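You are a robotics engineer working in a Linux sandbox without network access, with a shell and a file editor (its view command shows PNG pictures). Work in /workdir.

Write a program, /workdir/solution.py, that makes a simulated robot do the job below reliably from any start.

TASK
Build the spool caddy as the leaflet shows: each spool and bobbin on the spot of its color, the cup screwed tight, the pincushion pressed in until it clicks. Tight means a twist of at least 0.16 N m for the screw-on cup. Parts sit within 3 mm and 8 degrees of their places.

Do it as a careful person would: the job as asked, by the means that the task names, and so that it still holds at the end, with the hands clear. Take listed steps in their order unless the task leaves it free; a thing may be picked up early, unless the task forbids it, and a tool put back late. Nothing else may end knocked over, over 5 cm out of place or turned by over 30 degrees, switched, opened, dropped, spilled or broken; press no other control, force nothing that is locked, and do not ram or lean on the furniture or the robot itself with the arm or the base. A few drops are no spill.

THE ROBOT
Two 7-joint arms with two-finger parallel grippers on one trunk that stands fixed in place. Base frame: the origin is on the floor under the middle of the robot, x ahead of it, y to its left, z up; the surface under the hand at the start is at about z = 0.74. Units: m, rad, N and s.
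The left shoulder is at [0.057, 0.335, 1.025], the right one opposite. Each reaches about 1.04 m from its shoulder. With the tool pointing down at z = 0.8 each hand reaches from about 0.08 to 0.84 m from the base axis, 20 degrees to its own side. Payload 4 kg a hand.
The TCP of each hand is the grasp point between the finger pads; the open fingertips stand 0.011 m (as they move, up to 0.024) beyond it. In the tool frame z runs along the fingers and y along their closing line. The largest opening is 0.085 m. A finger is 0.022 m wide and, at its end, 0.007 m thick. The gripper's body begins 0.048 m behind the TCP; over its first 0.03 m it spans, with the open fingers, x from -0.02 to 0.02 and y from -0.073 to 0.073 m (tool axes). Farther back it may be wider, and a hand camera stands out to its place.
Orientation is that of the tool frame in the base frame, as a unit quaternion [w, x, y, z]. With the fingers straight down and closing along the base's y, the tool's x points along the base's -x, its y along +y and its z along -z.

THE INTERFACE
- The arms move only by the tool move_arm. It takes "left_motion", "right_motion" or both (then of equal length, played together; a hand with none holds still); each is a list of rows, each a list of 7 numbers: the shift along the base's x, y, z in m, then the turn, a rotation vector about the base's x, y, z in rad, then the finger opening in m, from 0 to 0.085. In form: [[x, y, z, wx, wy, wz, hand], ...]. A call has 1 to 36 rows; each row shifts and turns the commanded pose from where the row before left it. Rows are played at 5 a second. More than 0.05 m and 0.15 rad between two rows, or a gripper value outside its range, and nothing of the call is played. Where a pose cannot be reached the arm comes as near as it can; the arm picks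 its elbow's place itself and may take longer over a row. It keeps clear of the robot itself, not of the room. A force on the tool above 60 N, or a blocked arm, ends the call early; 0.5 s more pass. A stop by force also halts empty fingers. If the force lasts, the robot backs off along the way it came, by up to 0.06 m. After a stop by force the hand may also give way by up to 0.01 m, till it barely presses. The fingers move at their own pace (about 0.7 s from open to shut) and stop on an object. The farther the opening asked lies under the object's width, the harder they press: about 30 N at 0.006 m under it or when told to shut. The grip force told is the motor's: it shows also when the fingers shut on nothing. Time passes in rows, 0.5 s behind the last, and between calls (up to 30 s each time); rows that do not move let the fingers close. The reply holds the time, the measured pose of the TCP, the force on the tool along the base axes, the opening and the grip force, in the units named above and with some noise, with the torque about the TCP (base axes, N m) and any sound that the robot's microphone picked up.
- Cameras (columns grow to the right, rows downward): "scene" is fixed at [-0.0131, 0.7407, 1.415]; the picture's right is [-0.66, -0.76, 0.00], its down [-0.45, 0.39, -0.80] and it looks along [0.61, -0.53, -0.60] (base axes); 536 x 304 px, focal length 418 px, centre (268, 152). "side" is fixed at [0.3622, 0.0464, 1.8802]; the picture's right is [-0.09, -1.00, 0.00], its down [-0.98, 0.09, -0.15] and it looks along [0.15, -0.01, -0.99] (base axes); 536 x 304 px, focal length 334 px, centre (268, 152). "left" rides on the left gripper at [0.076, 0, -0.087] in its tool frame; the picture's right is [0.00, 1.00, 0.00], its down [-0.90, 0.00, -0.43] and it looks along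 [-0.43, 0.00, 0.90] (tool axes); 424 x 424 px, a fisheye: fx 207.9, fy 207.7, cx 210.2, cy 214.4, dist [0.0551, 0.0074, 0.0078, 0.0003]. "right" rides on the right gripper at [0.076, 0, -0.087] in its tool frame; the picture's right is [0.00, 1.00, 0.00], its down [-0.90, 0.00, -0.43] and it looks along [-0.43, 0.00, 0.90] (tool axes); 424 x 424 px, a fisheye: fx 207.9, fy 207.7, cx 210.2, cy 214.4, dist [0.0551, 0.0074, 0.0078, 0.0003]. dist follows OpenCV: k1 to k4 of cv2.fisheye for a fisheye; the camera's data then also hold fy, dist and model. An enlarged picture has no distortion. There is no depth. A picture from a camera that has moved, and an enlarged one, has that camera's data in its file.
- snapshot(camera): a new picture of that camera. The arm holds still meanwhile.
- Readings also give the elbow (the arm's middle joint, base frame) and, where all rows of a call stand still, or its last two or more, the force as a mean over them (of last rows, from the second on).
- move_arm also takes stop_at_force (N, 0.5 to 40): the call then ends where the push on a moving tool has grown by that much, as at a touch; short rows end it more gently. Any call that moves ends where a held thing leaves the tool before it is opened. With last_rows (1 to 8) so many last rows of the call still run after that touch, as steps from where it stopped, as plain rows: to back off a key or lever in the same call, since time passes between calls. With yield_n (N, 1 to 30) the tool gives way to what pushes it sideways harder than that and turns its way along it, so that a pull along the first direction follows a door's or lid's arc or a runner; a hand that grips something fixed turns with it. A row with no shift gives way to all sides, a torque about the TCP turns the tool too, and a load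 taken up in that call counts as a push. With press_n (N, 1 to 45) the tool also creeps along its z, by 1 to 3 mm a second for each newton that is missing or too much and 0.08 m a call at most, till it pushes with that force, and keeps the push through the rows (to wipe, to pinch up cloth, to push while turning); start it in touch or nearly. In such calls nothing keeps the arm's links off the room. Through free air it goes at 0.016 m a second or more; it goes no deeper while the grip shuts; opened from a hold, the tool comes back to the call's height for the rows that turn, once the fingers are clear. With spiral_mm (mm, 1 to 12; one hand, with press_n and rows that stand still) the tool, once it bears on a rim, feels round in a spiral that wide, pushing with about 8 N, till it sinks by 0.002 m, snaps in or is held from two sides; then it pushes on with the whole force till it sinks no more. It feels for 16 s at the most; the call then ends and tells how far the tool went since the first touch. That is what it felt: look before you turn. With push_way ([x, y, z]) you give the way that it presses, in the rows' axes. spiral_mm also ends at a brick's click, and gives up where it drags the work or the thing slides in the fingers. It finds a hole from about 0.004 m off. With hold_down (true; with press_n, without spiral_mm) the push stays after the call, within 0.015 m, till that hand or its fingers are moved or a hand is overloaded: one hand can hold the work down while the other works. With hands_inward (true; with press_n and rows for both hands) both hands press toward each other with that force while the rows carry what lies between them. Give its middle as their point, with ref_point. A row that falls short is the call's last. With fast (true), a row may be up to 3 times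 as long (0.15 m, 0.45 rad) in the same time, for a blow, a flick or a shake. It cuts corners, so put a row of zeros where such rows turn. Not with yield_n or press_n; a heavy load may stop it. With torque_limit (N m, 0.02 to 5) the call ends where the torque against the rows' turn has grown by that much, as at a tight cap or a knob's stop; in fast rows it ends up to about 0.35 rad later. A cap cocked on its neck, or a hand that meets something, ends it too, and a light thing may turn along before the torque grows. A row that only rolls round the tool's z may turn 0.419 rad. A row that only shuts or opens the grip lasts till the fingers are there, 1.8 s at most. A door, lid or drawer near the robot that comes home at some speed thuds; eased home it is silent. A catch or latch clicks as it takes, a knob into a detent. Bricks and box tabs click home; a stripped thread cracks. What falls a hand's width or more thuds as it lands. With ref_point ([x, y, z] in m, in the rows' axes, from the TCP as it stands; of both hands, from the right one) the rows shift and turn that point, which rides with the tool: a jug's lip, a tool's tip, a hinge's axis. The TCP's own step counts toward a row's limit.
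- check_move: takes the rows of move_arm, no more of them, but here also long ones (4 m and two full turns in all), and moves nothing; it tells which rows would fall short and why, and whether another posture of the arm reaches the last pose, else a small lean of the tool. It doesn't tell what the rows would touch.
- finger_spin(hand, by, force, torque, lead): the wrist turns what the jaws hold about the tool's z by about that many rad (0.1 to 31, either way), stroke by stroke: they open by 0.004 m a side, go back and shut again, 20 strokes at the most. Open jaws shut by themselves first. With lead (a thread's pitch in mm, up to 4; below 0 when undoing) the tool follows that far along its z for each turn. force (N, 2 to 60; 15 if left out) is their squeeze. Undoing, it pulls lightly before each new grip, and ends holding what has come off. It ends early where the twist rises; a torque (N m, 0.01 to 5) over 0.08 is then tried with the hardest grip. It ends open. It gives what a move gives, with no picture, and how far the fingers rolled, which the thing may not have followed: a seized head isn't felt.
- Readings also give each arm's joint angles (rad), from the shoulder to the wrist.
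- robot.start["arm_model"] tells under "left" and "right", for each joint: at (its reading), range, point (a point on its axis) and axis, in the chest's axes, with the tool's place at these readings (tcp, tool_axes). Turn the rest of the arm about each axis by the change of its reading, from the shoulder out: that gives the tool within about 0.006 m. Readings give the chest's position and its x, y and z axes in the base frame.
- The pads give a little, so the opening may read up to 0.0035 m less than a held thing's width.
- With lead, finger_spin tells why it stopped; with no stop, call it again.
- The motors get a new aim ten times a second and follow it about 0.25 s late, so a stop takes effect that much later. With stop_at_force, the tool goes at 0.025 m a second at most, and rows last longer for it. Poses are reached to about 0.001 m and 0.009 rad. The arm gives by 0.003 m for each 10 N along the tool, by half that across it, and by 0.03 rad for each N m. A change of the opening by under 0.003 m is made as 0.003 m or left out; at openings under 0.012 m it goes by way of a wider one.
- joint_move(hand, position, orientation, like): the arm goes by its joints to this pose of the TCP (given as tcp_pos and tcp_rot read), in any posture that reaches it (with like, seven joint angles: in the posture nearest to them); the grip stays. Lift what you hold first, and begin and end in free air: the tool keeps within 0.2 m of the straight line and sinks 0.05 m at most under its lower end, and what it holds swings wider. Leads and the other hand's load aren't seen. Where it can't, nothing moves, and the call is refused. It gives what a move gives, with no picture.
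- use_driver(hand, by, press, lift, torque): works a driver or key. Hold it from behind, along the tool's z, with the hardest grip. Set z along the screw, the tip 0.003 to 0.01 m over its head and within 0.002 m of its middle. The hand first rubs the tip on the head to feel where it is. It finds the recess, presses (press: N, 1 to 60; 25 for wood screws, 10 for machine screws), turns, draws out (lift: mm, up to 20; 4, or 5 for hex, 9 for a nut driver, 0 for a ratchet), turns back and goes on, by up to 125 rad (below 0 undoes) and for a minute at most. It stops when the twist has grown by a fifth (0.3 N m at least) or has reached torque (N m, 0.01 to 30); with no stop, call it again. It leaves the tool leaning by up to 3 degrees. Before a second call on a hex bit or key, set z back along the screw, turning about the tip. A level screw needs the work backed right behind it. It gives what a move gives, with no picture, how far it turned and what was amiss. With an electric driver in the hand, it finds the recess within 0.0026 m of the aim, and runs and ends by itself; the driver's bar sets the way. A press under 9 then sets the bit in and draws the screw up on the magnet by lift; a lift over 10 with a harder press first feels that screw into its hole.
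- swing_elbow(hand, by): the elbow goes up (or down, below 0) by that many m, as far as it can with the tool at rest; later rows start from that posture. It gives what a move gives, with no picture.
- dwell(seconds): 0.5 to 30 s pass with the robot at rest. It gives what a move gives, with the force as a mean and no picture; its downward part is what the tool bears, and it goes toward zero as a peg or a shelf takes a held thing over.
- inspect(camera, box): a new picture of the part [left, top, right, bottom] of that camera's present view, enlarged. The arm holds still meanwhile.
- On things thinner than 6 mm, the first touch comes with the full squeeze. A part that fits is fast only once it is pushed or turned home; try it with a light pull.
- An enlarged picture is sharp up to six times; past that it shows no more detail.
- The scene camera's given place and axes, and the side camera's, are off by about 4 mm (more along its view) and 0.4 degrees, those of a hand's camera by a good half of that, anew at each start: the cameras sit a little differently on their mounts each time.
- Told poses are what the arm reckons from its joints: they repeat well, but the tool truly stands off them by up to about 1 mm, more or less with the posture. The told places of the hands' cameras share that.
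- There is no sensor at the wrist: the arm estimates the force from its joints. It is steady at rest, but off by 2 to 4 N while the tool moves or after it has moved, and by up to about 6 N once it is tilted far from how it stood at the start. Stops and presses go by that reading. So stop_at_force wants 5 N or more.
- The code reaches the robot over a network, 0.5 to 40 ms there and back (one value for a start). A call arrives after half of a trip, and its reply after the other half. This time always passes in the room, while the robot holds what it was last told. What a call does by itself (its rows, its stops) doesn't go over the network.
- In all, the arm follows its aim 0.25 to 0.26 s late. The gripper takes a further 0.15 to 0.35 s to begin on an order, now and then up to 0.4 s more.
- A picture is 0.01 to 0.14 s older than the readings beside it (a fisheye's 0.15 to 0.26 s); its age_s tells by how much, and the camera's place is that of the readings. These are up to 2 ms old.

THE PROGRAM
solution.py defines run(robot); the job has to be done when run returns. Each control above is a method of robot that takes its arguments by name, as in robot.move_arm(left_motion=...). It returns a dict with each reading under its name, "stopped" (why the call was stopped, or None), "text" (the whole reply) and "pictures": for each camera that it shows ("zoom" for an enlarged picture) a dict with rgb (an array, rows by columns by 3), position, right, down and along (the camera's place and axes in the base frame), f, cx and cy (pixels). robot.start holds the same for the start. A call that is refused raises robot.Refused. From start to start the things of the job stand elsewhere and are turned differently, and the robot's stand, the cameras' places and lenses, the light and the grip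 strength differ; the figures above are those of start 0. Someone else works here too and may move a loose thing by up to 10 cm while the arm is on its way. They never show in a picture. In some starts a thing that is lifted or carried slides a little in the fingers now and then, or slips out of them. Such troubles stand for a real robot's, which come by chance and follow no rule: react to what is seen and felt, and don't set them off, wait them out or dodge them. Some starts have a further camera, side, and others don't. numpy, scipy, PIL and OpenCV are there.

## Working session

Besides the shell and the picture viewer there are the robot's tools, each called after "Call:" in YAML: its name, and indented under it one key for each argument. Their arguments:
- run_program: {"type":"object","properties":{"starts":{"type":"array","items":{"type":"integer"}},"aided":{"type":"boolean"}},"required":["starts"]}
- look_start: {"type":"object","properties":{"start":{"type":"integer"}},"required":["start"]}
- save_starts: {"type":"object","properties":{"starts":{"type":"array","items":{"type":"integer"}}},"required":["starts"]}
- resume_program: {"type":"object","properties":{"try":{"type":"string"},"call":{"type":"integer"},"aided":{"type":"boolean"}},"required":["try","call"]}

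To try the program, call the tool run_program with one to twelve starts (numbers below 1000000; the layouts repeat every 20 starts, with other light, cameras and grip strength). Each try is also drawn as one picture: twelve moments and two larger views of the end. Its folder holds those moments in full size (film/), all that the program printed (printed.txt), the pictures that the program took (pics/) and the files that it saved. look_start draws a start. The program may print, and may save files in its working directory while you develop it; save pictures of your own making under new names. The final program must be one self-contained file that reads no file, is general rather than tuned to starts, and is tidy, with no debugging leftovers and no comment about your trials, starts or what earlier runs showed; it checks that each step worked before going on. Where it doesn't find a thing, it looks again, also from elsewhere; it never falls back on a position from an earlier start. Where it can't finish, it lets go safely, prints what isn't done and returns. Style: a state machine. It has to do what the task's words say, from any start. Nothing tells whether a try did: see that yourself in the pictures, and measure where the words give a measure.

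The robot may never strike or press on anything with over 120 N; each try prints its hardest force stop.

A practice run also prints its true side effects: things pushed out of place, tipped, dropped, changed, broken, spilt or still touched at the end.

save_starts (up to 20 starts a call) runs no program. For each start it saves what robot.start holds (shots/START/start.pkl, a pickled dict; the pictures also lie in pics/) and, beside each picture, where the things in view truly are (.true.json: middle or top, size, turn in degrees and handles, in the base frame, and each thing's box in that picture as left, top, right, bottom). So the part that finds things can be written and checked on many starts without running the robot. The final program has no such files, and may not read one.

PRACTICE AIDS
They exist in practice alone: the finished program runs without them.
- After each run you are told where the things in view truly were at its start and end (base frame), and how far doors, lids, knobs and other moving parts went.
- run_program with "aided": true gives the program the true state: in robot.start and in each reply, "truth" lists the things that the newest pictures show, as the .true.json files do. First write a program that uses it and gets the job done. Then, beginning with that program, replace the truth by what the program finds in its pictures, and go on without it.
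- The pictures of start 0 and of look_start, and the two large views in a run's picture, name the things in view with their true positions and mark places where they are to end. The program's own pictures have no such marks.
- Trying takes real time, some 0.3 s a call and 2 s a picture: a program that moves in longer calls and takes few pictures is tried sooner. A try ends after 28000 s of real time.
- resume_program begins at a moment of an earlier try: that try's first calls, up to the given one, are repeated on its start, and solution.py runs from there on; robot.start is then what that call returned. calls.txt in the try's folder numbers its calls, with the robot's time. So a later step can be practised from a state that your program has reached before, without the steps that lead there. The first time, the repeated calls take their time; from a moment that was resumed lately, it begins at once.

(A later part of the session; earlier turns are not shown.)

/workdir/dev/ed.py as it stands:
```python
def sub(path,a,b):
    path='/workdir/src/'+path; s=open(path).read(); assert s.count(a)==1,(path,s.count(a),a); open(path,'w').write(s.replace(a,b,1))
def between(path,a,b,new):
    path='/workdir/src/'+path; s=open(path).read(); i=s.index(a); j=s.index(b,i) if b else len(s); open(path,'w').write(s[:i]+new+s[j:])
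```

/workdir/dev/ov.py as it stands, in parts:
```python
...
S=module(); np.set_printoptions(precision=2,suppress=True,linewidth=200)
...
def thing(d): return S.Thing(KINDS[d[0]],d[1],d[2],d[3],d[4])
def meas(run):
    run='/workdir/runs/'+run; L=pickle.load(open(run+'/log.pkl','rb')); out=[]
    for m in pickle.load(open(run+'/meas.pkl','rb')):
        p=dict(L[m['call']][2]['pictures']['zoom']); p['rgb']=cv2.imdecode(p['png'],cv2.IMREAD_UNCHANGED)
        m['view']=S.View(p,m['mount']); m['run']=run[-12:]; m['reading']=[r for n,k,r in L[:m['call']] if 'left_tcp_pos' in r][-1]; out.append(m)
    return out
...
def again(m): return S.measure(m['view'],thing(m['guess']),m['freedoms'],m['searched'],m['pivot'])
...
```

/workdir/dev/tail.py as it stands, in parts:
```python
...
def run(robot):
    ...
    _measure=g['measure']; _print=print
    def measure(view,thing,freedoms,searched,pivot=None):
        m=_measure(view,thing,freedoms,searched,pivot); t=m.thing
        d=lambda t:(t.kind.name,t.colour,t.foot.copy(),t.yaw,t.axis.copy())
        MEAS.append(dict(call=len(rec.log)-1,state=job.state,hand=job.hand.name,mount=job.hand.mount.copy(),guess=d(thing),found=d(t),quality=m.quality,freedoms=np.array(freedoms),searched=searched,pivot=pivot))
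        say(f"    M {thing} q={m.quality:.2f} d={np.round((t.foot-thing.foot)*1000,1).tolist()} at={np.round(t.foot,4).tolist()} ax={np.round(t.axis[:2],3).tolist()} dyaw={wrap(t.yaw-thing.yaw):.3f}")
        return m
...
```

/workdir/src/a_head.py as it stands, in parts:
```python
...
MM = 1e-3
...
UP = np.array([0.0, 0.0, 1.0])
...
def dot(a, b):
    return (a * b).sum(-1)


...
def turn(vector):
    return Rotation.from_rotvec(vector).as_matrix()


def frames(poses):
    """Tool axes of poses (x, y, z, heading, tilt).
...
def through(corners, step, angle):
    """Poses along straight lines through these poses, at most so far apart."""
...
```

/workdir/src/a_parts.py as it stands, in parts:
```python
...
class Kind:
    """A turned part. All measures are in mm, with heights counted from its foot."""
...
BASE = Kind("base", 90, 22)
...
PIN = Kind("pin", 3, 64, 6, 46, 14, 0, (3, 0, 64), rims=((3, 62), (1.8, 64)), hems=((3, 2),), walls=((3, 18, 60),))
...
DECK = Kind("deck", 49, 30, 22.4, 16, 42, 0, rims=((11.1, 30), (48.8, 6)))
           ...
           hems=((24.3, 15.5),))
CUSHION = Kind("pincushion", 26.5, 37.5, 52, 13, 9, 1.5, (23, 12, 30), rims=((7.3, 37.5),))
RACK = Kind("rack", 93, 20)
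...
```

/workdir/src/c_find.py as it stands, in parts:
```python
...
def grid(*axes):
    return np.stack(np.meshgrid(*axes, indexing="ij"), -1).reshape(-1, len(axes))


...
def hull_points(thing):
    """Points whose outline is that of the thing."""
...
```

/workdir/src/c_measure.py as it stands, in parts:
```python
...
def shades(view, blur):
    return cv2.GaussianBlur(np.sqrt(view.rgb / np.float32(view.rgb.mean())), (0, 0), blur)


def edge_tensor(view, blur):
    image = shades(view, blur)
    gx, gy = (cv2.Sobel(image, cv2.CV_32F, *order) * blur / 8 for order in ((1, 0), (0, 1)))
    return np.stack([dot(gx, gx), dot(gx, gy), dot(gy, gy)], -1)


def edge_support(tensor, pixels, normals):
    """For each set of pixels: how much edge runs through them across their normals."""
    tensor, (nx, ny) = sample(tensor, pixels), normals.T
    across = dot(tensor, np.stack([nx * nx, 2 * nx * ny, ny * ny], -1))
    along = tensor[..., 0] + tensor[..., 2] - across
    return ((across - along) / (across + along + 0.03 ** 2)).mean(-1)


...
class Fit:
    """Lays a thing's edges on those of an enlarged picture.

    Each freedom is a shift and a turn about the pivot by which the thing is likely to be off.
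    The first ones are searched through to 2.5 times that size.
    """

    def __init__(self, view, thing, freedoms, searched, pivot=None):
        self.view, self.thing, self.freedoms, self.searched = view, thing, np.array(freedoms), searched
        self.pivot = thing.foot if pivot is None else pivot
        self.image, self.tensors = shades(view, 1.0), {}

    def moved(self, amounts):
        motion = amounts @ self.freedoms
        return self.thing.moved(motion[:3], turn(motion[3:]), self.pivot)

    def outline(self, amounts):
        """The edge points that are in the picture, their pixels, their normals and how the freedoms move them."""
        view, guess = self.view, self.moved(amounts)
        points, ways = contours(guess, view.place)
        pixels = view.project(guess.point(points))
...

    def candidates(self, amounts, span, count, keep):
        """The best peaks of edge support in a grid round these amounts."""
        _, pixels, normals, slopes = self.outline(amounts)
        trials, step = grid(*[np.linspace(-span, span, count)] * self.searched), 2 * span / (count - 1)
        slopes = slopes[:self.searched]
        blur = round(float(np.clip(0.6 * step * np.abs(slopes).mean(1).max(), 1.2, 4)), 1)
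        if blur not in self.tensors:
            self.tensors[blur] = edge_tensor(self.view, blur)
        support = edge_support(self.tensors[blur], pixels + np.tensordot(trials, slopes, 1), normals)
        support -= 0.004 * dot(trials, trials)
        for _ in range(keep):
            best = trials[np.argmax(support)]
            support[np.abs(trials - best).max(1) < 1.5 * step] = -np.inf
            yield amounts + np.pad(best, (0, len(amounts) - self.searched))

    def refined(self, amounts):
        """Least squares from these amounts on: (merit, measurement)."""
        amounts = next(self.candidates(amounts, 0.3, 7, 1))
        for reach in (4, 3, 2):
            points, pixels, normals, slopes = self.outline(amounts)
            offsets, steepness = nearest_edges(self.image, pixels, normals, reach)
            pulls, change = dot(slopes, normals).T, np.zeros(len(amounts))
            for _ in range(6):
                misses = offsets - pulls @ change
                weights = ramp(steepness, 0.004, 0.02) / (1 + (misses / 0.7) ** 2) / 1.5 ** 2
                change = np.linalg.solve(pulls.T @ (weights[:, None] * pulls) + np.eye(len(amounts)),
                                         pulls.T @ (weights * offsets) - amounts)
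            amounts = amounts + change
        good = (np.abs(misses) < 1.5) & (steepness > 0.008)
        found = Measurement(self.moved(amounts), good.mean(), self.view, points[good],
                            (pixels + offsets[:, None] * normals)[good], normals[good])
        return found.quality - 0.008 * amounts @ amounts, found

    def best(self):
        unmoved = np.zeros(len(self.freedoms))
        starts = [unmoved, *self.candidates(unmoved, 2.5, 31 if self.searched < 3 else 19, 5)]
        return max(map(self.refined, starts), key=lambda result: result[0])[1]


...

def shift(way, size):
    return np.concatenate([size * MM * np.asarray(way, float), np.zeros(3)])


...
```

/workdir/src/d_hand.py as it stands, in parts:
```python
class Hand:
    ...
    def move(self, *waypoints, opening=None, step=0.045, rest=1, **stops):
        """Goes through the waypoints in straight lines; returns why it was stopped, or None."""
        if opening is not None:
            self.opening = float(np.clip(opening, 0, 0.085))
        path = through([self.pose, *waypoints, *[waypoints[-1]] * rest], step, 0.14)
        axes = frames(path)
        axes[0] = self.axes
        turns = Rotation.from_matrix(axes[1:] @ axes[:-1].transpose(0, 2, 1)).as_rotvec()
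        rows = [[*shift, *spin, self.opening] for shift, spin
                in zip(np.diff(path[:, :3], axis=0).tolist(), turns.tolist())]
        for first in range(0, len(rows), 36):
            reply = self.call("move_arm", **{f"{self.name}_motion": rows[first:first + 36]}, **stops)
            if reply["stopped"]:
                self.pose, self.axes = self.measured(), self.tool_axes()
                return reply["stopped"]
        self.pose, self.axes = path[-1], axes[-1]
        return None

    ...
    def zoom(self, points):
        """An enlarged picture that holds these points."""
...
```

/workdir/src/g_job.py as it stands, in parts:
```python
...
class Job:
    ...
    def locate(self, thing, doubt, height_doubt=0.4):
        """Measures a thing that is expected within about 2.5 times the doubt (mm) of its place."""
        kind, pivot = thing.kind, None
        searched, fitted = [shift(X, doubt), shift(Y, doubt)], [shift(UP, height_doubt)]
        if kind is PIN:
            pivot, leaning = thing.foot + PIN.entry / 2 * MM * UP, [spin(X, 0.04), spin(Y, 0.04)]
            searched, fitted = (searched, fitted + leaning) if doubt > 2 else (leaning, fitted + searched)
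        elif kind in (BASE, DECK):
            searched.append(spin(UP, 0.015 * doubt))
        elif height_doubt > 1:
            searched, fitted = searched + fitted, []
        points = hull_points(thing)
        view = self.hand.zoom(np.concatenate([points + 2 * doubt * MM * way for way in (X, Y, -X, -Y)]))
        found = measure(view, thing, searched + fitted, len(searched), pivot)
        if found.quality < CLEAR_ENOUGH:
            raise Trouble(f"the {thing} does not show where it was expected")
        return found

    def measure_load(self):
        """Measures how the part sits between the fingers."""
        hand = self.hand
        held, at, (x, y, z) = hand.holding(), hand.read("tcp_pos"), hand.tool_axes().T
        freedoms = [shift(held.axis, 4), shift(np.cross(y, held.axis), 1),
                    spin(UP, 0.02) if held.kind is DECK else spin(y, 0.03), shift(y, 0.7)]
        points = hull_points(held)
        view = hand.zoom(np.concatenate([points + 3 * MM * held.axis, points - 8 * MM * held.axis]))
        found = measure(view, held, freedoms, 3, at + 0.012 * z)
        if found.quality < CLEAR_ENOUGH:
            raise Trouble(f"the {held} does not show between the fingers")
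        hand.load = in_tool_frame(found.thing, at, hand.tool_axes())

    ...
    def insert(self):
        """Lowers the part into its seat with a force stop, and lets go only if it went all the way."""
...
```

```bash
cd /workdir && cat dev/data.py dev/ov.py dev/drops.py dev/ed.py dev/lg.sh; cat tmp/h2.py; cat tmp/mock.py; ls runs | tail -30
```

```text
import pickle,glob,cv2,numpy as np,sys,types
def load(path):
    L=pickle.load(open(path+'/log.pkl','rb'))
    for n,k,r in L:
        for c,p in r['pictures'].items():
            p['rgb']=cv2.imdecode(p.pop('png'),cv2.IMREAD_UNCHANGED)
    return L
def survey_dir(i): return f'/workdir/runs/{"011" if i<10 else "012"}_start{i}'
def truth(L):
    T={}
    for n,k,r in L:
        for t in r.get('truth') or []: T[(t['name'],tuple(t['centre']))]=t
    return list(T.values())
def module(*parts):
    m=types.ModuleType('S'); sys.modules['S']=m
    for f in sorted(glob.glob('/workdir/src/*.py')):
        if not parts or f.split('/')[-1][0] in parts: exec(compile(open(f).read(),f,'exec'),m.__dict__)
    return m
def sheet(ims,out,cols,scale=1):
    h=max(i.shape[0] for i in ims); w=max(i.shape[1] for i in ims); rows=-(-len(ims)//cols)
    W=np.zeros((rows*h,cols*w,3),'u1')
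    for k,i in enumerate(ims): W[k//cols*h:k//cols*h+i.shape[0],k%cols*w:k%cols*w+i.shape[1]]=i
    if scale!=1: W=cv2.resize(W,None,fx=scale,fy=scale,interpolation=cv2.INTER_AREA)
    cv2.imwrite(out,W[...,::-1])
# overlays of logged measurements: ov.py kinds runs... 
import sys,pickle; sys.path.insert(0,'/workdir/dev')
from data import *
S=module(); np.set_printoptions(precision=2,suppress=True,linewidth=200)
KINDS={k.name:k for k in vars(S).values() if isinstance(k,S.Kind)}
def thing(d): return S.Thing(KINDS[d[0]],d[1],d[2],d[3],d[4])
def meas(run):
    run='/workdir/runs/'+run; L=pickle.load(open(run+'/log.pkl','rb')); out=[]
    for m in pickle.load(open(run+'/meas.pkl','rb')):
        p=dict(L[m['call']][2]['pictures']['zoom']); p['rgb']=cv2.imdecode(p['png'],cv2.IMREAD_UNCHANGED)
        m['view']=S.View(p,m['mount']); m['run']=run[-12:]; m['reading']=[r for n,k,r in L[:m['call']] if 'left_tcp_pos' in r][-1]; out.append(m)
    return out
def draw(v,things,text='',size=600):
    im=cv2.resize(v.rgb,(size,size),interpolation=cv2.INTER_CUBIC)
    for t,c in zip(things,[(0,255,0),(255,0,255)]):
        for u in (v.project(t.point(S.contours(t,v.place)[0]))+0.5)*size/v.rgb.shape[0]-0.5: cv2.circle(im,tuple((u*16).astype(int)),14,c,-1,cv2.LINE_AA,4)
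    cv2.putText(im,text,(4,16),0,0.5,(255,255,0),1); return im
def again(m): return S.measure(m['view'],thing(m['guess']),m['freedoms'],m['searched'],m['pivot'])
if __name__=='__main__':
    ims=[]
    for run in sys.argv[3:]:
        ms=[m for m in meas(run) if m['guess'][0] in sys.argv[1].split(',')][:int(sys.argv[2])]
        for m in ms:
            r=again(m); ims.append(draw(m['view'],[r.thing],f"{m['run']} #{m['call']} {m['state']} q{r.quality:.2f} {(r.thing.foot-m['guess'][2])*1000}",480))
    sheet(ims,'/workdir/tmp/a.png',4)
import sys,pickle,numpy as np,glob
for run in sys.argv[1:]:
    L=pickle.load(open(run+'/log.pkl','rb'))
    for i,(n,k,r) in enumerate(L):
        if (r.get('stopped') and 'left the tool' in r['stopped']) or r.get('heard'):
            h=k.get('hand') or ('left' if 'left_motion' in k else 'right')
            print(run[-8:],i,r.get('time'),h,r.get(h+'_tcp_pos'),r.get(h+'_opening'),r.get(h+'_grip_force'),(r.get('stopped') or '')[:60],r.get('heard'))
def sub(path,a,b):
    path='/workdir/src/'+path; s=open(path).read(); assert s.count(a)==1,(path,s.count(a),a); open(path,'w').write(s.replace(a,b,1))
def between(path,a,b,new):
    path='/workdir/src/'+path; s=open(path).read(); i=s.index(a); j=s.index(b,i) if b else len(s); open(path,'w').write(s[:i]+new+s[j:])
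#!/bin/sh
# compact log: lg.sh run from to
sed -n "${2:-1},${3:-\$}p" /workdir/runs/$1/log.txt | grep -v "inspect\|snapshot" | sed -E 's/ q\[[^]]*\]//; s/move_arm //; s/stopped in row ([0-9]+) \([a-z]+ hand\): /STOP\1 /; s/the force on the tool changed.*/force/; s/; the commanded pose is now.*//; s/stop_at_force/saf/' | cut -c1-170
import sys,time; sys.path.insert(0,'/workdir/dev')
from ov import *
from collections import defaultdict
Q=defaultdict(list); t0=time.time(); n=0
for i in (0,3,4,5,8,11,1,6,7,9,10,12):
    prev=None
    for m in meas(f'016_start{i}'):
        held=m['state']=='aim' and prev is not None and prev['state']=='approach'
        prev=m
        if not held: continue
        r=again(m); n+=1; d=(r.thing.foot-m['guess'][2])*1000
        Q[m['guess'][0]].append(r.quality)
        ts=[t for t in m['reading'].get('truth') or [] if np.linalg.norm(np.array(t['centre'][:2])-r.thing.foot[:2])<0.01 and abs(t['foot_top_z'][0]-r.thing.foot[2])<0.03]
        tz=(ts[0]['foot_top_z'][0]-m['guess'][2][2])*1000 if ts else np.nan
        if np.linalg.norm(d)>2.2 or r.quality<0.5 or abs(tz)>2: print(i,m['call'],m['guess'][:2],'q %.2f was %.2f'%(r.quality,m['quality']),d,r.thing.axis[:2],'true dz %.1f'%tz,ts[0]['tilt'] if ts else '')
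for k in Q: print(k,len(Q[k]),np.percentile(Q[k],[0,10,50,90]))
print((time.time()-t0)/n)
import sys,time,pickle; sys.path.insert(0,'dev'); sys.path.insert(0,'tmp')
from data import *
S=module(); np.set_printoptions(precision=3,suppress=True,linewidth=200)
from scipy.spatial.transform import Rotation as Rot
class Mock:
    class Refused(Exception): pass
    def __init__(s,i):
        s.start=load(survey_dir(i))[0][2]; s.r={k:v for k,v in s.start.items() if k!='pictures'}; s.calls=0; s.t=0; s.pics=0; s.spun=0; s.worst=9; s.ease=9
    def move_arm(s,**k):
        n='left' if 'left_motion' in k else 'right'; rows=np.array(k[n+'_motion']); s.calls+=1; s.t+=len(rows)*0.2+0.5; job=s.job
        assert len(rows)<=36 and np.linalg.norm(rows[:,:3],axis=1).max()<=0.05 and np.linalg.norm(rows[:,3:6],axis=1).max()<=0.15
        p=np.array(s.r[n+'_tcp_pos']); q=s.r[n+'_tcp_rot']; R=Rot.from_quat([*q[1:],q[0]]); stop=None; h=job.hand; assert h.name==n
        hd=h.pose[3]
        for r in rows:
            p=p+r[:3]; R=Rot.from_rotvec(r[3:6])*R; A=R.as_matrix(); hd+=S.wrap(np.arctan2(A[0,1],-A[1,1])-hd); pose=np.array([*p,hd,np.arctan2(A[2,0],-A[2,2])])
            c=S.clearance(pose,S.hand_balls(max(r[6],s.r[n+'_opening']) if not h.load else s.r[n+'_opening']),job.scene.obstacles(job.part))
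            if c<0.001: print('  clash',job.part,round(c,4),pose)
            e=h.ease(pose)
            if e<-0.1: print('  ease',job.part,round(e,2),pose)
            if 'torque_limit' in k:
                s.spun+=abs(r[5])
                if s.spun>40: stop='torque'; break
        q=R.as_quat(); s.r[n+'_tcp_pos']=p.tolist(); s.r[n+'_tcp_rot']=[q[3],*q[:3]]
        el,w=h.elbow_and_wrist(pose); s.r[n+'_elbow']=(el+h.shoulder).tolist(); f=w-el
        s.r[n+'_joint angles']=[0]*6+[(np.arctan2(f[1],f[0])-hd)*h.side]
        op=rows[-1,6]; s.r[n+'_opening']=op or job.part.kind.grip_width/1000; s.r[n+'_grip_force']=0 if op else 30
        return dict(s.r,stopped=stop,heard='snap' if 'stop_at_force' not in k else None)
    def swing_elbow(s,**k): return dict(s.r,stopped=None)
    def snapshot(s,camera):
        s.pics+=1; v=s.job.hand.expected_view(); return dict(pictures={camera:v.picture})
    def inspect(s,camera,box):
        assert min(box)>=0 and max(box)<=424; return dict(pictures={'zoom':s.snapshot(camera)['pictures'][camera]})
for i in map(int,sys.argv[1:]):
    M={(k,c):(f,y) for k,c,f,y in pickle.load(open(f'tmp/map{i}.pkl','rb'))}
    def find_all(things,pictures):
        for t in things: t.foot,t.yaw=M[t.kind.name,t.colour]; t.foot=t.foot.copy()
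        return []
    S.find_all=find_all; S.is_gone=lambda *a:False; S.table_tint=lambda v:np.zeros(2)
    def measure(view,thing,*a):
        u=view.project(S.hull_points(thing))
        if u.min()<5 or u.max()>419: print('  out of picture',thing,u.min(0),u.max(0))
        return S.Measurement(S.replace(thing),1,view,0,0,0)
    S.measure=measure; S.camera_mount=lambda ms:(np.zeros(6),ms[0].thing)
    m=Mock(i); m.job=S.Job(m); t0=time.time(); m.job.run(); print(i,m.calls,'calls',m.pics,'pics',round(m.t),'s; cpu',round(time.time()-t0),flush=True)
011_start7
011_start8
011_start9
012_start10
012_start11
012_start12
012_start13
012_start14
012_start15
012_start16
012_start17
012_start18
012_start19
013_start0
014_start0
015_start0
015_start1
015_start2
016_start0
016_start1
016_start10
016_start11
016_start12
016_start3
016_start4
016_start5
016_start6
016_start7
016_start8
016_start9
```

```bash
cd /workdir && python3 dev/drops.py runs/016_start* runs/015_* 2>&1 | head -80; ls runs/016_start4; cat runs/016_start4/printed.txt | head -40
```

```text
6_start0 177 260.1 left [0.5822, 0.1101, 0.8882] 0.0 23.8 stopped in row 13 (left hand): the held thing left the tool; thud
6_start0 294 429.7 left [0.5815, 0.4113, 1.0799] 0.0 24.1 stopped in row 4 (left hand): the held thing left the tool;  thud, thud
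6_start0 409 619.3 right [0.5893, 0.0196, 0.9424] 0.0 24.5 stopped in row 9 (right hand): the held thing left the tool; thud
6_start1 485 898.3 left [0.6732, 0.1397, 0.9369] 0.0511 25.4 stopped in row 5 (left hand): the force on the tool changed  snap
6_start1 576 1091.2 left [0.4196, 0.4506, 1.0842] 0.0515 25.8  pop, thud
_start10 766 1252.0 left [0.3856, 0.0588, 0.8806] 0.0308 1.6 stopped in row 13 (left hand): the held thing left the tool; thud
_start11 501 906.4 left [0.6478, 0.1032, 0.9597] 0.0 22.4  snap
_start12 474 877.2 right [0.6839, -0.0446, 0.9332] 0.0519 36.4 stopped in row 5 (right hand): the force on the tool changed snap
6_start4 614 1084.1 left [0.7202, 0.3808, 1.0798] 0.0299 1.6 stopped in row 11 (left hand): the held thing left the tool; thud
6_start6 528 920.8 left [0.6102, -0.094, 0.9616] 0.0 35.1  snap
6_start7 234 390.1 right [0.7502, -0.1154, 0.8533] 0.0 21.2 stopped in row 6 (right hand): the held thing left the tool; None
6_start7 361 592.5 left [0.5993, -0.0635, 0.9413] 0.0 21.7 stopped in row 11 (left hand): the held thing left the tool; thud
6_start7 557 987.8 left [0.716, 0.0807, 0.9608] 0.0 19.1  snap
6_start8 250 349.3 left [0.4388, 0.4015, 1.0555] 0.0 34.6 stopped in row 15 (left hand): the held thing left the tool; thud, thud
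6_start8 591 982.7 left [0.5982, 0.0037, 0.9321] 0.0515 41.2 stopped in row 5 (left hand): the force on the tool changed  snap
6_start9 276 460.0 left [0.4341, -0.2392, 0.8517] 0.0 28.3 stopped in row 6 (left hand): the held thing left the tool;  None
6_start9 521 930.2 left [0.6458, -0.0155, 0.9607] 0.0 24.7  snap
5_start0 681 1024.5 left [0.3885, 0.0922, 0.8928] 0.0207 1.7 stopped in row 13 (left hand): the held thing left the tool; thud
5_start1 94 169.4 left [0.728, 0.1788, 0.8556] 0.0 22.2 stopped in row 8 (left hand): the held thing left the tool;  None
5_start1 117 204.8 left [0.6854, 0.4399, 0.8872] 0.0 21.0 stopped in row 6 (left hand): the held thing left the tool;  None
calls.txt
film
film.png
log.pkl
log.txt
meas.pkl
pics
printed.txt
solution.py
aim (pin): the pin does not show between the fingers
aim (pin): the pin does not show between the fingers
aim (pin): the pin does not show between the fingers
aim (pin): the pin does not show between the fingers
insert (pincushion): it does not go into its seat
insert (pincushion): it does not go into its seat
survey (pincushion): the left arm was stopped: stopped in row 11 (left hand): the held thing left the tool; the commanded pose is now the measured one
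approach (pincushion): the pincushion does not show where it was expected
approach (pincushion): the pincushion does not show where it was expected
approach (pincushion): the pincushion does not show where it was expected
Not done: pincushion
```

```bash
cd /workdir && cat > tmp/e1.py <<'EOF'
import sys; sys.path.insert(0,'dev')
from ed import *
between('d_hand.py',"        path = through([self.pose, *waypoints","        for first in range(0, len(rows), 36):",
'''        path = through([self.pose, *waypoints, *[waypoints[-1]] * rest], step, 0.14)
        path[:, :3] = path[0, :3] + (path[:, :3] - path[0, :3]).round(4)
        rows, axes = [], self.axes
        for shift, aim in zip(np.diff(path[:, :3], axis=0), frames(path[1:])):
            spin = Rotation.from_matrix(aim @ axes.T).as_rotvec()
            spin = spin.round(3) * (np.linalg.norm(spin) > 0.001)
            rows.append([*shift.round(4).tolist(), *spin.tolist(), self.opening])
            axes = turn(spin) @ axes
''')
sub('d_hand.py',"self.pose, self.axes = path[-1], axes[-1]","self.pose, self.axes = path[-1], axes")
between('c_measure.py',"    Each freedom is a shift","    def moved(self, amounts):",
'''    Each freedom is a shift and a turn about the pivot by which the thing is likely to be off.
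    It is searched through to 2.5 times that size.
    """

    def __init__(self, view, thing, freedoms, pivot=None):
        self.view, self.thing, self.freedoms = view, thing, np.array(freedoms)
        self.pivot = thing.foot if pivot is None else pivot
        self.image, self.tensors = shades(view, 1.0), {}

''')
between('c_measure.py',"    def candidates(self","        for reach in (4, 3, 2):",
'''    def candidates(self, amounts, span, most, keep):
        """The best peaks of edge support in a grid of at most so many trials round these amounts."""
        _, pixels, normals, slopes = self.outline(amounts)
        sweeps, step = span * np.percentile(np.abs(dot(slopes, normals)), 80, axis=1), 2.0
        while np.prod(2 * np.round(sweeps / step) + 1) > most:
            step *= 1.1
        counts = np.round(sweeps / step)
        cells = grid(*[np.arange(-count, count + 1) for count in counts])
        trials, blur = cells * span / np.maximum(counts, 1), round(min(0.6 * step, 5), 1)
        if blur not in self.tensors:
            self.tensors[blur] = edge_tensor(self.view, blur)
        support = edge_support(self.tensors[blur], pixels + np.tensordot(trials, slopes, 1), normals)
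        support -= 0.004 * dot(trials, trials)
        for _ in range(keep):
            best = np.argmax(support)
            support[np.abs(cells - cells[best]).max(1) < 1.5] = -np.inf
            yield amounts + trials[best]

    def refined(self, amounts):
        """Least squares from these amounts on: (merit, measurement)."""
        amounts = next(self.candidates(amounts, 0.3, 400, 1))
''')
between('c_measure.py',"        starts = [unmoved,","def shift(",
'''        starts = [unmoved, *self.candidates(unmoved, 2.5, 20000, 6)]
        return max(map(self.refined, starts), key=lambda result: result[0])[1]


def measure(view, thing, freedoms, pivot=None):
    return Fit(view, thing, freedoms, pivot).best()


''')
between('g_job.py',"        searched, fitted = [shift(X, doubt)","        points = hull_points(thing)\n        view = self.hand.zoom(np.concatenate([points + 2 * doubt",
'''        freedoms = [shift(X, doubt), shift(Y, doubt), shift(UP, height_doubt)]
        if kind is PIN:
            pivot = thing.foot + PIN.entry / 2 * MM * UP
            freedoms += [spin(X, 0.04), spin(Y, 0.04)]
        elif kind in (BASE, DECK):
            freedoms.append(spin(UP, 0.015 * doubt))
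''')
sub('g_job.py',"measure(view, thing, searched + fitted, len(searched), pivot)","measure(view, thing, freedoms, pivot)")
sub('g_job.py',"measure(view, held, freedoms, 3, at + 0.012 * z)","measure(view, held, freedoms, at + 0.012 * z)")
sub('a_parts.py','CUSHION = Kind("pincushion", 26.5, 37.5, 52, 13, 9, 1.5, (23, 12, 30), rims=((7.3, 37.5),))','CUSHION = Kind("pincushion", 26.5, 38, 52, 13, 9, 1.5, (23, 12, 30), rims=((7.57, 36.7),))')
EOF
python3 tmp/e1.py
sed -i 's/def measure(view,thing,freedoms,searched,pivot=None):/def measure(view,thing,freedoms,pivot=None):/; s/_measure(view,thing,freedoms,searched,pivot)/_measure(view,thing,freedoms,pivot)/; s/searched=searched,//' dev/tail.py
sed -i "s/m\['freedoms'\],m\['searched'\],m\['pivot'\]/m['freedoms'],m['pivot']/" dev/ov.py
cat > dev/regress.py <<'EOF'
# re-run all logged measurements; compare with logged result
import sys,time; sys.path.insert(0,'/workdir/dev')
from ov import *
from collections import defaultdict
Q=defaultdict(list); t0=time.time(); n=0
for run in sys.argv[1:]:
    prev=None
    for m in meas(run):
        held=m['state']=='aim' and m['pivot'] is not None and len(m['freedoms'])==4
        try: r=again(m)
        except S.Trouble as e: print(run,m['call'],e); continue
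        n+=1; d=(r.thing.foot-m['found'][2])*1000
        key=(m['guess'][0],'held' if held else m['state']); Q[key].append((r.quality,m['quality'],np.linalg.norm(d[:2]),d[2]))
        if np.linalg.norm(d)>1.2: print(run,m['call'],key,'q %.2f was %.2f'%(r.quality,m['quality']),d,(r.thing.foot-m['guess'][2])*1000)
for k in sorted(Q):
    q=np.array(Q[k]); print(k,len(q),'q',np.percentile(q[:,0],[0,10,50]),'was',np.percentile(q[:,1],[0,10,50]),'dxy',np.percentile(q[:,2],[50,90]),'dz',np.percentile(q[:,3],[10,50,90]))
print((time.time()-t0)/n)
EOF
python3 dev/regress.py 016_start6 016_start7 016_start9 016_start11 016_start3 016_start12
```

```text
016_start6 31 ('pin', 'approach') q 0.75 was 0.69 [-0.19  4.42  0.04] [-4.34  0.94 -0.05]
016_start6 38 ('pin', 'held') q 0.75 was 0.42 [-1.36  1.29 -3.92] [ 0.02  0.45 -0.84]
016_start6 46 ('pin', 'held') q 0.75 was 0.45 [-1.46  1.25 -3.79] [-0.05 -0.01 -3.78]
016_start6 62 ('pin', 'check') q 0.79 was 0.69 [2.59 1.16 1.61] [2.47 1.17 0.86]
016_start6 66 ('pin', 'approach') q 0.92 was 0.88 [-2.71 -2.84  0.02] [-5.68 -4.87 -0.05]
016_start6 81 ('pin', 'check') q 0.87 was 0.81 [ 0.79 -1.37  0.48] [ 1.22 -1.26  0.44]
016_start6 84 ('pin', 'approach') q 0.73 was 0.68 [2.22 3.37 0.04] [-0.86  1.03 -0.04]
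016_start6 91 ('pin', 'held') q 0.69 was 0.58 [-0.34 -0.38 -1.36] [-0.39 -0.18 -2.5 ]
016_start6 103 ('pin', 'approach') q 0.75 was 0.67 [0.08 3.1  0.02] [-2.39 -0.18 -0.03]
016_start6 118 ('pin', 'check') q 0.74 was 0.64 [ 1.39 -0.25  1.02] [ 1.83 -0.09  0.95]
016_start6 121 ('pin', 'approach') q 0.83 was 0.75 [-4.99  2.87  0.11] [-6.13 -1.12 -0.  ]
016_start6 128 ('pin', 'held') q 0.69 was 0.35 [-1.47  1.14 -3.83] [ 0.    0.36 -0.11]
016_start6 136 ('pin', 'held') q 0.65 was 0.35 [-1.77  1.32 -4.29] [ 0.23  0.23 -3.69]
016_start6 171 ('pin', 'aim') q 0.90 was 0.84 [-0.91  0.78  0.07] [-1.29  0.74  0.1 ]
016_start6 226 ('pin', 'aim') q 0.88 was 0.77 [-1.53 -0.08  0.11] [-1.53  0.27 -0.02]
016_start6 245 ('pin', 'aim') q 0.92 was 0.87 [-1.55  1.05  0.07] [-1.94  0.58 -0.  ]
016_start6 263 ('column', 'held') q 0.79 was 0.79 [-2.17 -0.93 -0.72] [-2.51 -0.4  -0.91]
016_start6 310 ('bobbin', 'held') q 0.94 was 0.41 [-1.86  0.14 -1.35] [-1.36  0.38 -1.89]
016_start6 364 ('bobbin', 'held') q 0.93 was 0.89 [0.12 0.9  0.96] [-0.52 -0.35 -0.7 ]
016_start7 31 ('pin', 'approach') q 0.77 was 0.81 [1.31 0.79 0.01] [-1.54 -1.23 -0.08]
016_start7 67 ('pin', 'approach') q 0.69 was 0.63 [1.28 2.96 0.01] [-1.79  0.35 -0.04]
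016_start7 82 ('pin', 'check') q 0.85 was 0.76 [ 1.87 -0.    0.86] [ 2.13 -0.04  0.82]
016_start7 85 ('pin', 'approach') q 0.75 was 0.66 [2.13 3.83 0.04] [-0.8   0.78 -0.03]
016_start7 100 ('pin', 'check') q 0.85 was 0.76 [ 1.38 -0.31  0.34] [ 2.03 -0.35  0.67]
016_start7 103 ('pin', 'approach') q 0.87 was 0.83 [-3.53 -0.52  0.01] [-5.67 -3.35 -0.08]
016_start7 118 ('pin', 'check') q 0.88 was 0.81 [-1.47  0.31  0.36] [-1.8   0.37  0.04]
016_start7 201 ('pin', 'aim') q 0.90 was 0.80 [-1.5   0.71  0.06] [-1.71  0.94 -0.02]
016_start7 542 ('pincushion', 'held') q 0.90 was 0.85 [-0.39  0.22 -1.45] [-0.09 -0.04  0.28]
016_start7 550 ('pincushion', 'check') q 0.82 was 0.68 [-0.6   0.29 -1.46] [-0.67 -0.32  0.39]
016_start9 31 ('pin', 'approach') q 0.74 was 0.70 [-2.54  3.16  0.08] [-1.34  2.77 -0.03]
016_start9 38 ('pin', 'held') q 0.64 was 0.35 [-1.42  1.22 -3.75] [-0.44  0.46 -0.12]
016_start9 54 ('pin', 'check') q 0.81 was 0.79 [-1.22  0.81  0.64] [-1.02  0.99 -0.81]
016_start9 57 ('pin', 'approach') q 0.65 was 0.62 [-0.97  3.26  0.04] [-0.01  2.41 -0.03]
016_start9 72 ('pin', 'check') q 0.86 was 0.80 [-0.6   1.17  0.48] [-0.45  1.52 -0.44]
016_start9 75 ('pin', 'approach') q 0.88 was 0.78 [-0.03 -3.33  0.01] [ 0.22 -3.79 -0.09]
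016_start9 90 ('pin', 'check') q 0.85 was 0.71 [ 1.29 -0.35  0.53] [ 1.97 -0.26  1.09]
016_start9 93 ('pin', 'approach') q 0.90 was 0.80 [-0.25 -3.14 -0.  ] [-0.04 -3.45 -0.09]
016_start9 108 ('pin', 'check') q 0.81 was 0.70 [ 1.46 -0.57  0.46] [ 1.94 -0.97  0.72]
016_start9 160 ('pin', 'aim') q 0.79 was 0.65 [1.65 1.53 0.14] [1.65 1.61 0.12]
016_start9 215 ('spool', 'held') q 0.86 was 0.75 [ 3.18 -0.95  1.74] [ 0.06 -0.03 -0.56]
016_start9 224 ('pin', 'aim') q 0.83 was 0.73 [ 1.73 -0.54  0.13] [ 1.99 -0.42  0.11]
016_start9 302 ('deck', 'held') q 0.44 was 0.65 [1.35 0.43 1.64] [0.25 0.88 1.61]
016_start9 368 ('bobbin', 'held') q 0.90 was 0.86 [-1.46 -0.21 -1.86] [-1.76 -0.32 -2.28]
016_start9 504 ('pincushion', 'held') q 0.85 was 0.85 [-0.25  0.18 -1.37] [0.07 0.33 0.71]
016_start9 512 ('pincushion', 'check') q 0.80 was 0.62 [-0.57  0.35 -1.66] [-0.15  0.14  0.15]
016_start11 31 ('pin', 'approach') q 0.75 was 0.69 [-1.91  4.58  0.07] [-3.75  1.38 -0.01]
016_start11 38 ('pin', 'held') q 0.68 was 0.39 [-0.81  1.64 -3.61] [ 0.21  0.11 -0.69]
016_start11 57 ('pin', 'approach') q 0.70 was 0.68 [-1.39  4.32  0.06] [-3.33  1.4  -0.01]
016_start11 64 ('pin', 'held') q 0.71 was 0.27 [-1.23  1.67 -3.94] [ 0.13  0.52 -0.17]
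016_start11 108 ('pin', 'check') q 0.81 was 0.70 [-1.    2.38  1.42] [-0.89  2.54  0.7 ]
016_start11 111 ('pin', 'approach') q 0.71 was 0.66 [-0.96  3.24  0.06] [-2.7   0.51 -0.01]
016_start11 118 ('pin', 'held') q 0.74 was 0.28 [-1.29  1.01 -3.68] [0.01 0.64 0.48]
016_start11 144 ('pin', 'check') q 0.90 was 0.81 [-2.1   0.78  0.73] [-1.96  0.92 -0.13]
016_start11 147 ('pin', 'approach') q 0.74 was 0.64 [-1.65  3.03  0.07] [-3.29  0.74 -0.  ]
016_start11 154 ('pin', 'held') q 0.76 was 0.54 [0.54 0.31 1.21] [ 0.46  0.3  -0.16]
016_start11 162 ('pin', 'check') q 0.88 was 0.81 [-1.85  0.62  0.72] [-2.13  0.63 -0.19]
016_start11 173 ('pin', 'aim') q 0.89 was 0.84 [-1.56  0.87  0.1 ] [-1.68  0.76  0.03]
016_start11 191 ('pin', 'aim') q 0.81 was 0.69 [-1.19  1.33  0.14] [-0.98  1.61  0.08]
016_start11 209 ('pin', 'aim') q 0.92 was 0.83 [-1.81  0.05  0.1 ] [-2.02  0.32  0.04]
016_start11 244 ('spool', 'held') q 0.88 was 0.73 [ 3.26 -1.01  1.81] [0.46 0.46 0.31]
016_start11 245 ('pin', 'aim') q 0.75 was 0.73 [-1.29  0.45  0.09] [-1.11  0.44 -0.06]
016_start11 253 ('pin', 'aim') q 0.81 was 0.71 [ 1.75 -0.7   0.11] [ 2.11 -0.66  0.14]
016_start11 307 ('bobbin', 'held') q 0.95 was 0.28 [0.14 0.76 6.31] [ 0.04  0.73 -1.35]
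016_start3 31 ('pin', 'approach') q 0.74 was 0.67 [-2.16  4.06  0.03] [-2.55  2.78 -0.04]
016_start3 38 ('pin', 'held') q 0.68 was 0.34 [-1.48  1.1  -3.65] [-0.34  0.46 -0.68]
016_start3 46 ('pin', 'held') q 0.70 was 0.35 [-1.5   1.33 -3.76] [ 0.13  0.   -3.17]
016_start3 54 ('pin', 'held') q 0.74 was 0.41 [-1.63  1.42 -3.85] [-0.26  0.1  -4.01]
016_start3 62 ('pin', 'held') q 0.74 was 0.39 [-1.81  1.65 -4.07] [-1.12  0.95 -3.54]
016_start3 85 ('pin', 'held') q 0.73 was 0.36 [-2.07  0.03 -3.31] [-0.41  0.53 -3.19]
016_start3 93 ('pin', 'held') q 0.45 was 0.36 [2.76 2.35 5.36] [2.12 2.06 5.09]
016_start3 101 ('pin', 'held') q 0.67 was 0.40 [-1.98 -0.41 -3.19] [ 0.12  0.59 -2.75]
016_start3 109 ('pin', 'held') q 0.71 was 0.31 [-2.47 -1.1  -4.19] [ 0.05  0.35 -3.1 ]
016_start3 132 ('pin', 'held') q 0.71 was 0.31 [-2.46 -0.99 -3.48] [-2.35 -1.17 -3.15]
016_start3 140 ('pin', 'held') q 0.64 was 0.38 [-2.4  -0.93 -3.6 ] [ 0.35  1.03 -3.15]
016_start3 191 ('pin', 'check') q 0.81 was 0.69 [-1.47  2.67  1.48] [-1.34  2.45  0.51]
016_start3 194 ('pin', 'approach') q 0.81 was 0.72 [1.12 4.02 0.03] [-0.74  3.03 -0.08]
016_start3 201 ('pin', 'held') q 0.69 was 0.32 [-1.56  0.66 -4.05] [0.37 0.07 0.06]
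016_start3 220 ('pin', 'approach') q 0.80 was 0.70 [0.78 4.2  0.04] [-1.29  2.64 -0.06]
016_start3 238 ('pin', 'approach') q 0.78 was 0.78 [-1.49  0.12 -0.01] [-3.34 -0.56 -0.09]
016_start3 245 ('pin', 'held') q 0.67 was 0.39 [-1.5   0.97 -3.5 ] [-0.56  0.24 -0.09]
016_start3 253 ('pin', 'held') q 0.67 was 0.46 [-1.57  1.05 -3.52] [-0.09  0.25 -3.32]
016_start3 261 ('pin', 'held') q 0.72 was 0.39 [-1.95  1.33 -4.32] [ 0.81  0.13 -3.31]
016_start3 269 ('pin', 'held') q 0.76 was 0.38 [-1.71  1.2  -3.5 ] [-3.64  2.26 -3.46]
016_start3 292 ('pin', 'held') q 0.66 was 0.32 [-1.58  1.13 -3.19] [-3.58  2.24 -3.8 ]
016_start3 300 ('pin', 'held') q 0.72 was 0.31 [-1.38  0.76 -2.82] [-3.32  1.72 -2.61]
016_start3 308 ('pin', 'held') q 0.75 was 0.41 [-1.56  1.11 -3.66] [-0.28  0.63 -4.31]
016_start3 316 ('pin', 'held') q 0.73 was 0.36 [-1.55  1.08 -3.32] [-3.33  1.98 -3.38]
016_start3 339 ('pin', 'held') q 0.68 was 0.44 [-1.67  0.96 -3.92] [-0.33  0.32 -2.86]
016_start3 347 ('pin', 'held') q 0.73 was 0.40 [-1.72  1.12 -4.01] [ 0.2   0.55 -3.9 ]
016_start3 355 ('pin', 'held') q 0.70 was 0.39 [-1.91  0.73 -3.6 ] [-2.7   0.9  -3.54]
016_start3 363 ('pin', 'held') q 0.67 was 0.42 [-1.94  1.29 -4.55] [-0.4   0.65 -3.43]
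016_start3 386 ('pin', 'held') q 0.69 was 0.30 [-2.7   1.1  -5.18] [-3.09  1.35 -4.21]
016_start3 404 ('pin', 'held') q 0.75 was 0.39 [-1.87  0.89 -3.78] [-3.34  1.61 -3.84]
016_start3 412 ('pin', 'held') q 0.84 was 0.42 [-1.81  1.15 -3.95] [-3.24  1.62 -4.52]
016_start3 420 ('pin', 'held') q 0.69 was 0.47 [-1.78  1.21 -4.68] [ 1.39  0.03 -3.43]
016_start3 428 ('pin', 'held') q 0.69 was 0.41 [-1.79  0.98 -3.74] [-2.47  1.07 -3.78]
016_start3 451 ('pin', 'held') q 0.75 was 0.37 [-1.72  1.02 -3.54] [-3.54  2.02 -3.8 ]
016_start3 459 ('pin', 'held') q 0.69 was 0.47 [-1.82  1.17 -4.55] [ 0.75 -0.29 -3.84]
016_start3 467 ('pin', 'held') q 0.75 was 0.35 [-2.64  1.51 -5.38] [-3.43  1.55 -3.75]
016_start3 475 ('pin', 'held') q 0.52 was 0.37 [ 2.85 -0.96 -3.61] [-0.68  1.09 -5.01]
016_start12 32 ('pin', 'approach') q 0.63 was 0.58 [1.45 3.66 0.03] [-0.49  4.57 -0.04]
016_start12 51 ('pin', 'approach') q 0.91 was 0.84 [-1.42 -3.02 -0.03] [-3.1  -2.75 -0.06]
016_start12 66 ('pin', 'check') q 0.81 was 0.74 [ 1.58 -1.09  0.86] [ 1.82 -1.28  0.65]
016_start12 69 ('pin', 'approach') q 0.75 was 0.71 [-1.48  4.35  0.05] [-2.93  4.06 -0.02]
016_start12 87 ('pin', 'approach') q 0.83 was 0.72 [1.22 3.25 0.01] [-0.26  3.07 -0.08]
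016_start12 102 ('pin', 'check') q 0.87 was 0.79 [-1.46  1.05  0.55] [-1.65  0.74 -0.08]
016_start12 113 ('pin', 'held') q 0.72 was 0.72 [0.25 3.27 1.3 ] [ 0.28  0.7  -2.13]
016_start12 148 ('spool', 'held') q 0.87 was 0.88 [ 1.09 -0.87  0.42] [ 0.28 -0.3  -0.47]
016_start12 204 ('pin', 'aim') q 0.71 was 0.65 [-1.12 -1.91  0.11] [-1.13 -1.78  0.06]
016_start12 221 ('spool', 'held') q 0.87 was 0.84 [-0.16 -1.34 -0.48] [-0.1  -1.07  0.22]
016_start12 470 ('pincushion', 'held') q 0.88 was 0.82 [-0.26 -0.15 -1.83] [ 0.1  -0.31  0.54]
016_start12 478 ('pincushion', 'check') q 0.82 was 0.65 [-0.55 -0.23 -1.37] [ 0.12 -0.61  0.1 ]
016_start12 524 ('pincushion', 'check') q 0.82 was 0.78 [-0.6  -0.26 -1.4 ] [ 0.23 -0.32 -0.09]
016_start12 570 ('pincushion', 'check') q 0.82 was 0.68 [-0.57 -0.27 -1.45] [ 0.63  0.2  -0.3 ]
016_start12 616 ('pincushion', 'check') q 0.85 was 0.68 [-0.58 -0.26 -1.48] [ 0.9   0.5  -0.67]
016_start12 662 ('pincushion', 'check') q 0.88 was 0.65 [-0.62 -0.27 -1.57] [ 1.55  0.54 -1.02]
016_start12 708 ('pincushion', 'check') q 0.85 was 0.65 [-0.53 -0.24 -1.41] [ 1.91  0.81 -1.26]
('base', 'calibrate') 36 q [0.94 0.97 0.98] was [0.94 0.97 0.98] dxy [0. 0.] dz [-0.01 -0.    0.01]
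('bobbin', 'approach') 26 q [0.81 0.84 0.94] was [0.81 0.84 0.94] dxy [0. 0.] dz [-0.  0.  0.]
('bobbin', 'check') 25 q [0.88 0.91 0.97] was [0.88 0.9  0.96] dxy [0.   0.01] dz [-0.03 -0.    0.01]
('bobbin', 'held') 26 q [0.81 0.84 0.9 ] was [0.28 0.55 0.87] dxy [0.   0.84] dz [-0.52  0.    0.05]
('column', 'approach') 5 q [0.89 0.9  0.9 ] was [0.89 0.89 0.9 ] dxy [0. 0.] dz [-0. -0.  0.]
('column', 'check') 5 q [0.87 0.87 0.88] was [0.87 0.87 0.88] dxy [0.01 0.02] dz [-0.03 -0.01  0.02]
('column', 'held') 5 q [0.79 0.79 0.8 ] was [0.78 0.78 0.8 ] dxy [0.03 1.44] dz [-0.44 -0.01  0.  ]
('cup', 'aim') 9 q [0.82 0.84 0.94] was [0.81 0.84 0.93] dxy [0.   0.03] dz [-0.01  0.    0.08]
('cup', 'approach') 6 q [0.87 0.88 0.93] was [0.87 0.88 0.93] dxy [0. 0.] dz [-0.01 -0.    0.  ]
('cup', 'check') 5 q [0.87 0.88 0.88] was [0.87 0.87 0.87] dxy [0.01 0.01] dz [-0.01 -0.    0.01]
('cup', 'held') 5 q [0.85 0.85 0.89] was [0.84 0.85 0.9 ] dxy [0.01 0.01] dz [-0.    0.    0.01]
('cup', 'screw') 10 q [0.85 0.86 0.9 ] was [0.85 0.86 0.9 ] dxy [0.   0.01] dz [-0.03 -0.    0.02]
('deck', 'aim') 25 q [0.77 0.81 0.89] was [0.76 0.8  0.88] dxy [0.   0.01] dz [-0.    0.    0.01]
('deck', 'approach') 7 q [0.9  0.9  0.91] was [0.9  0.9  0.91] dxy [0. 0.] dz [-0. -0.  0.]
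('deck', 'check') 9 q [0.89 0.9  0.95] was [0.89 0.9  0.95] dxy [0. 0.] dz [-0.  0.  0.]
('deck', 'held') 6 q [0.44 0.56 0.72] was [0.65 0.66 0.7 ] dxy [0.03 0.75] dz [-0.22 -0.03  0.82]
('deck', 'turn_deck') 4 q [0.88 0.88 0.91] was [0.88 0.88 0.91] dxy [0. 0.] dz [-0.    0.    0.01]
('hole', 'aim') 69 q [0.49 0.86 0.99] was [0.49 0.83 0.99] dxy [0.   0.01] dz [-0.01 -0.    0.  ]
('pin', 'aim') 27 q [0.66 0.74 0.81] was [0.64 0.68 0.77] dxy [1.1  1.88] dz [0.   0.06 0.12]
('pin', 'approach') 30 q [0.59 0.69 0.75] was [0.58 0.63 0.69] dxy [3.46 4.6 ] dz [-0.    0.03  0.07]
('pin', 'check') 29 q [0.74 0.78 0.81] was [0.64 0.7  0.77] dxy [1.34 2.31] dz [-0.01  0.43  1.1 ]
('pin', 'held') 72 q [0.45 0.63 0.69] was [0.27 0.32 0.44] dxy [1.84 2.56] dz [-4.18 -3.25  0.09]
('pincushion', 'approach') 5 q [0.88 0.89 0.97] was [0.53 0.56 0.6 ] dxy [0.45 0.74] dz [-0.18 -0.14 -0.09]
('pincushion', 'check') 10 q [0.8  0.82 0.84] was [0.62 0.65 0.68] dxy [0.64 0.7 ] dz [-1.58 -1.43 -0.92]
('pincushion', 'held') 9 q [0.85 0.87 0.93] was [0.82 0.84 0.88] dxy [0.22 0.42] dz [-1.53  0.34  0.39]
('rod', 'aim') 16 q [0.79 0.81 0.93] was [0.78 0.8  0.93] dxy [0.   0.01] dz [-0. -0.  0.]
('spool', 'approach') 26 q [0.87 0.89 0.94] was [0.87 0.88 0.94] dxy [0. 0.] dz [-0.    0.    0.01]
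('spool', 'check') 25 q [0.88 0.89 0.92] was [0.88 0.89 0.91] dxy [0. 0.] dz [-0.01 -0.    0.01]
('spool', 'held') 27 q [0.81 0.84 0.87] was [0.64 0.79 0.86] dxy [0.   1.37] dz [-0.   -0.    0.22]
0.12573845015442223
```

```bash
cd /workdir && python3 dev/ov.py pincushion,cup 4 016_start6 016_start10 016_start12 && echo ok
```

```text
ok
```

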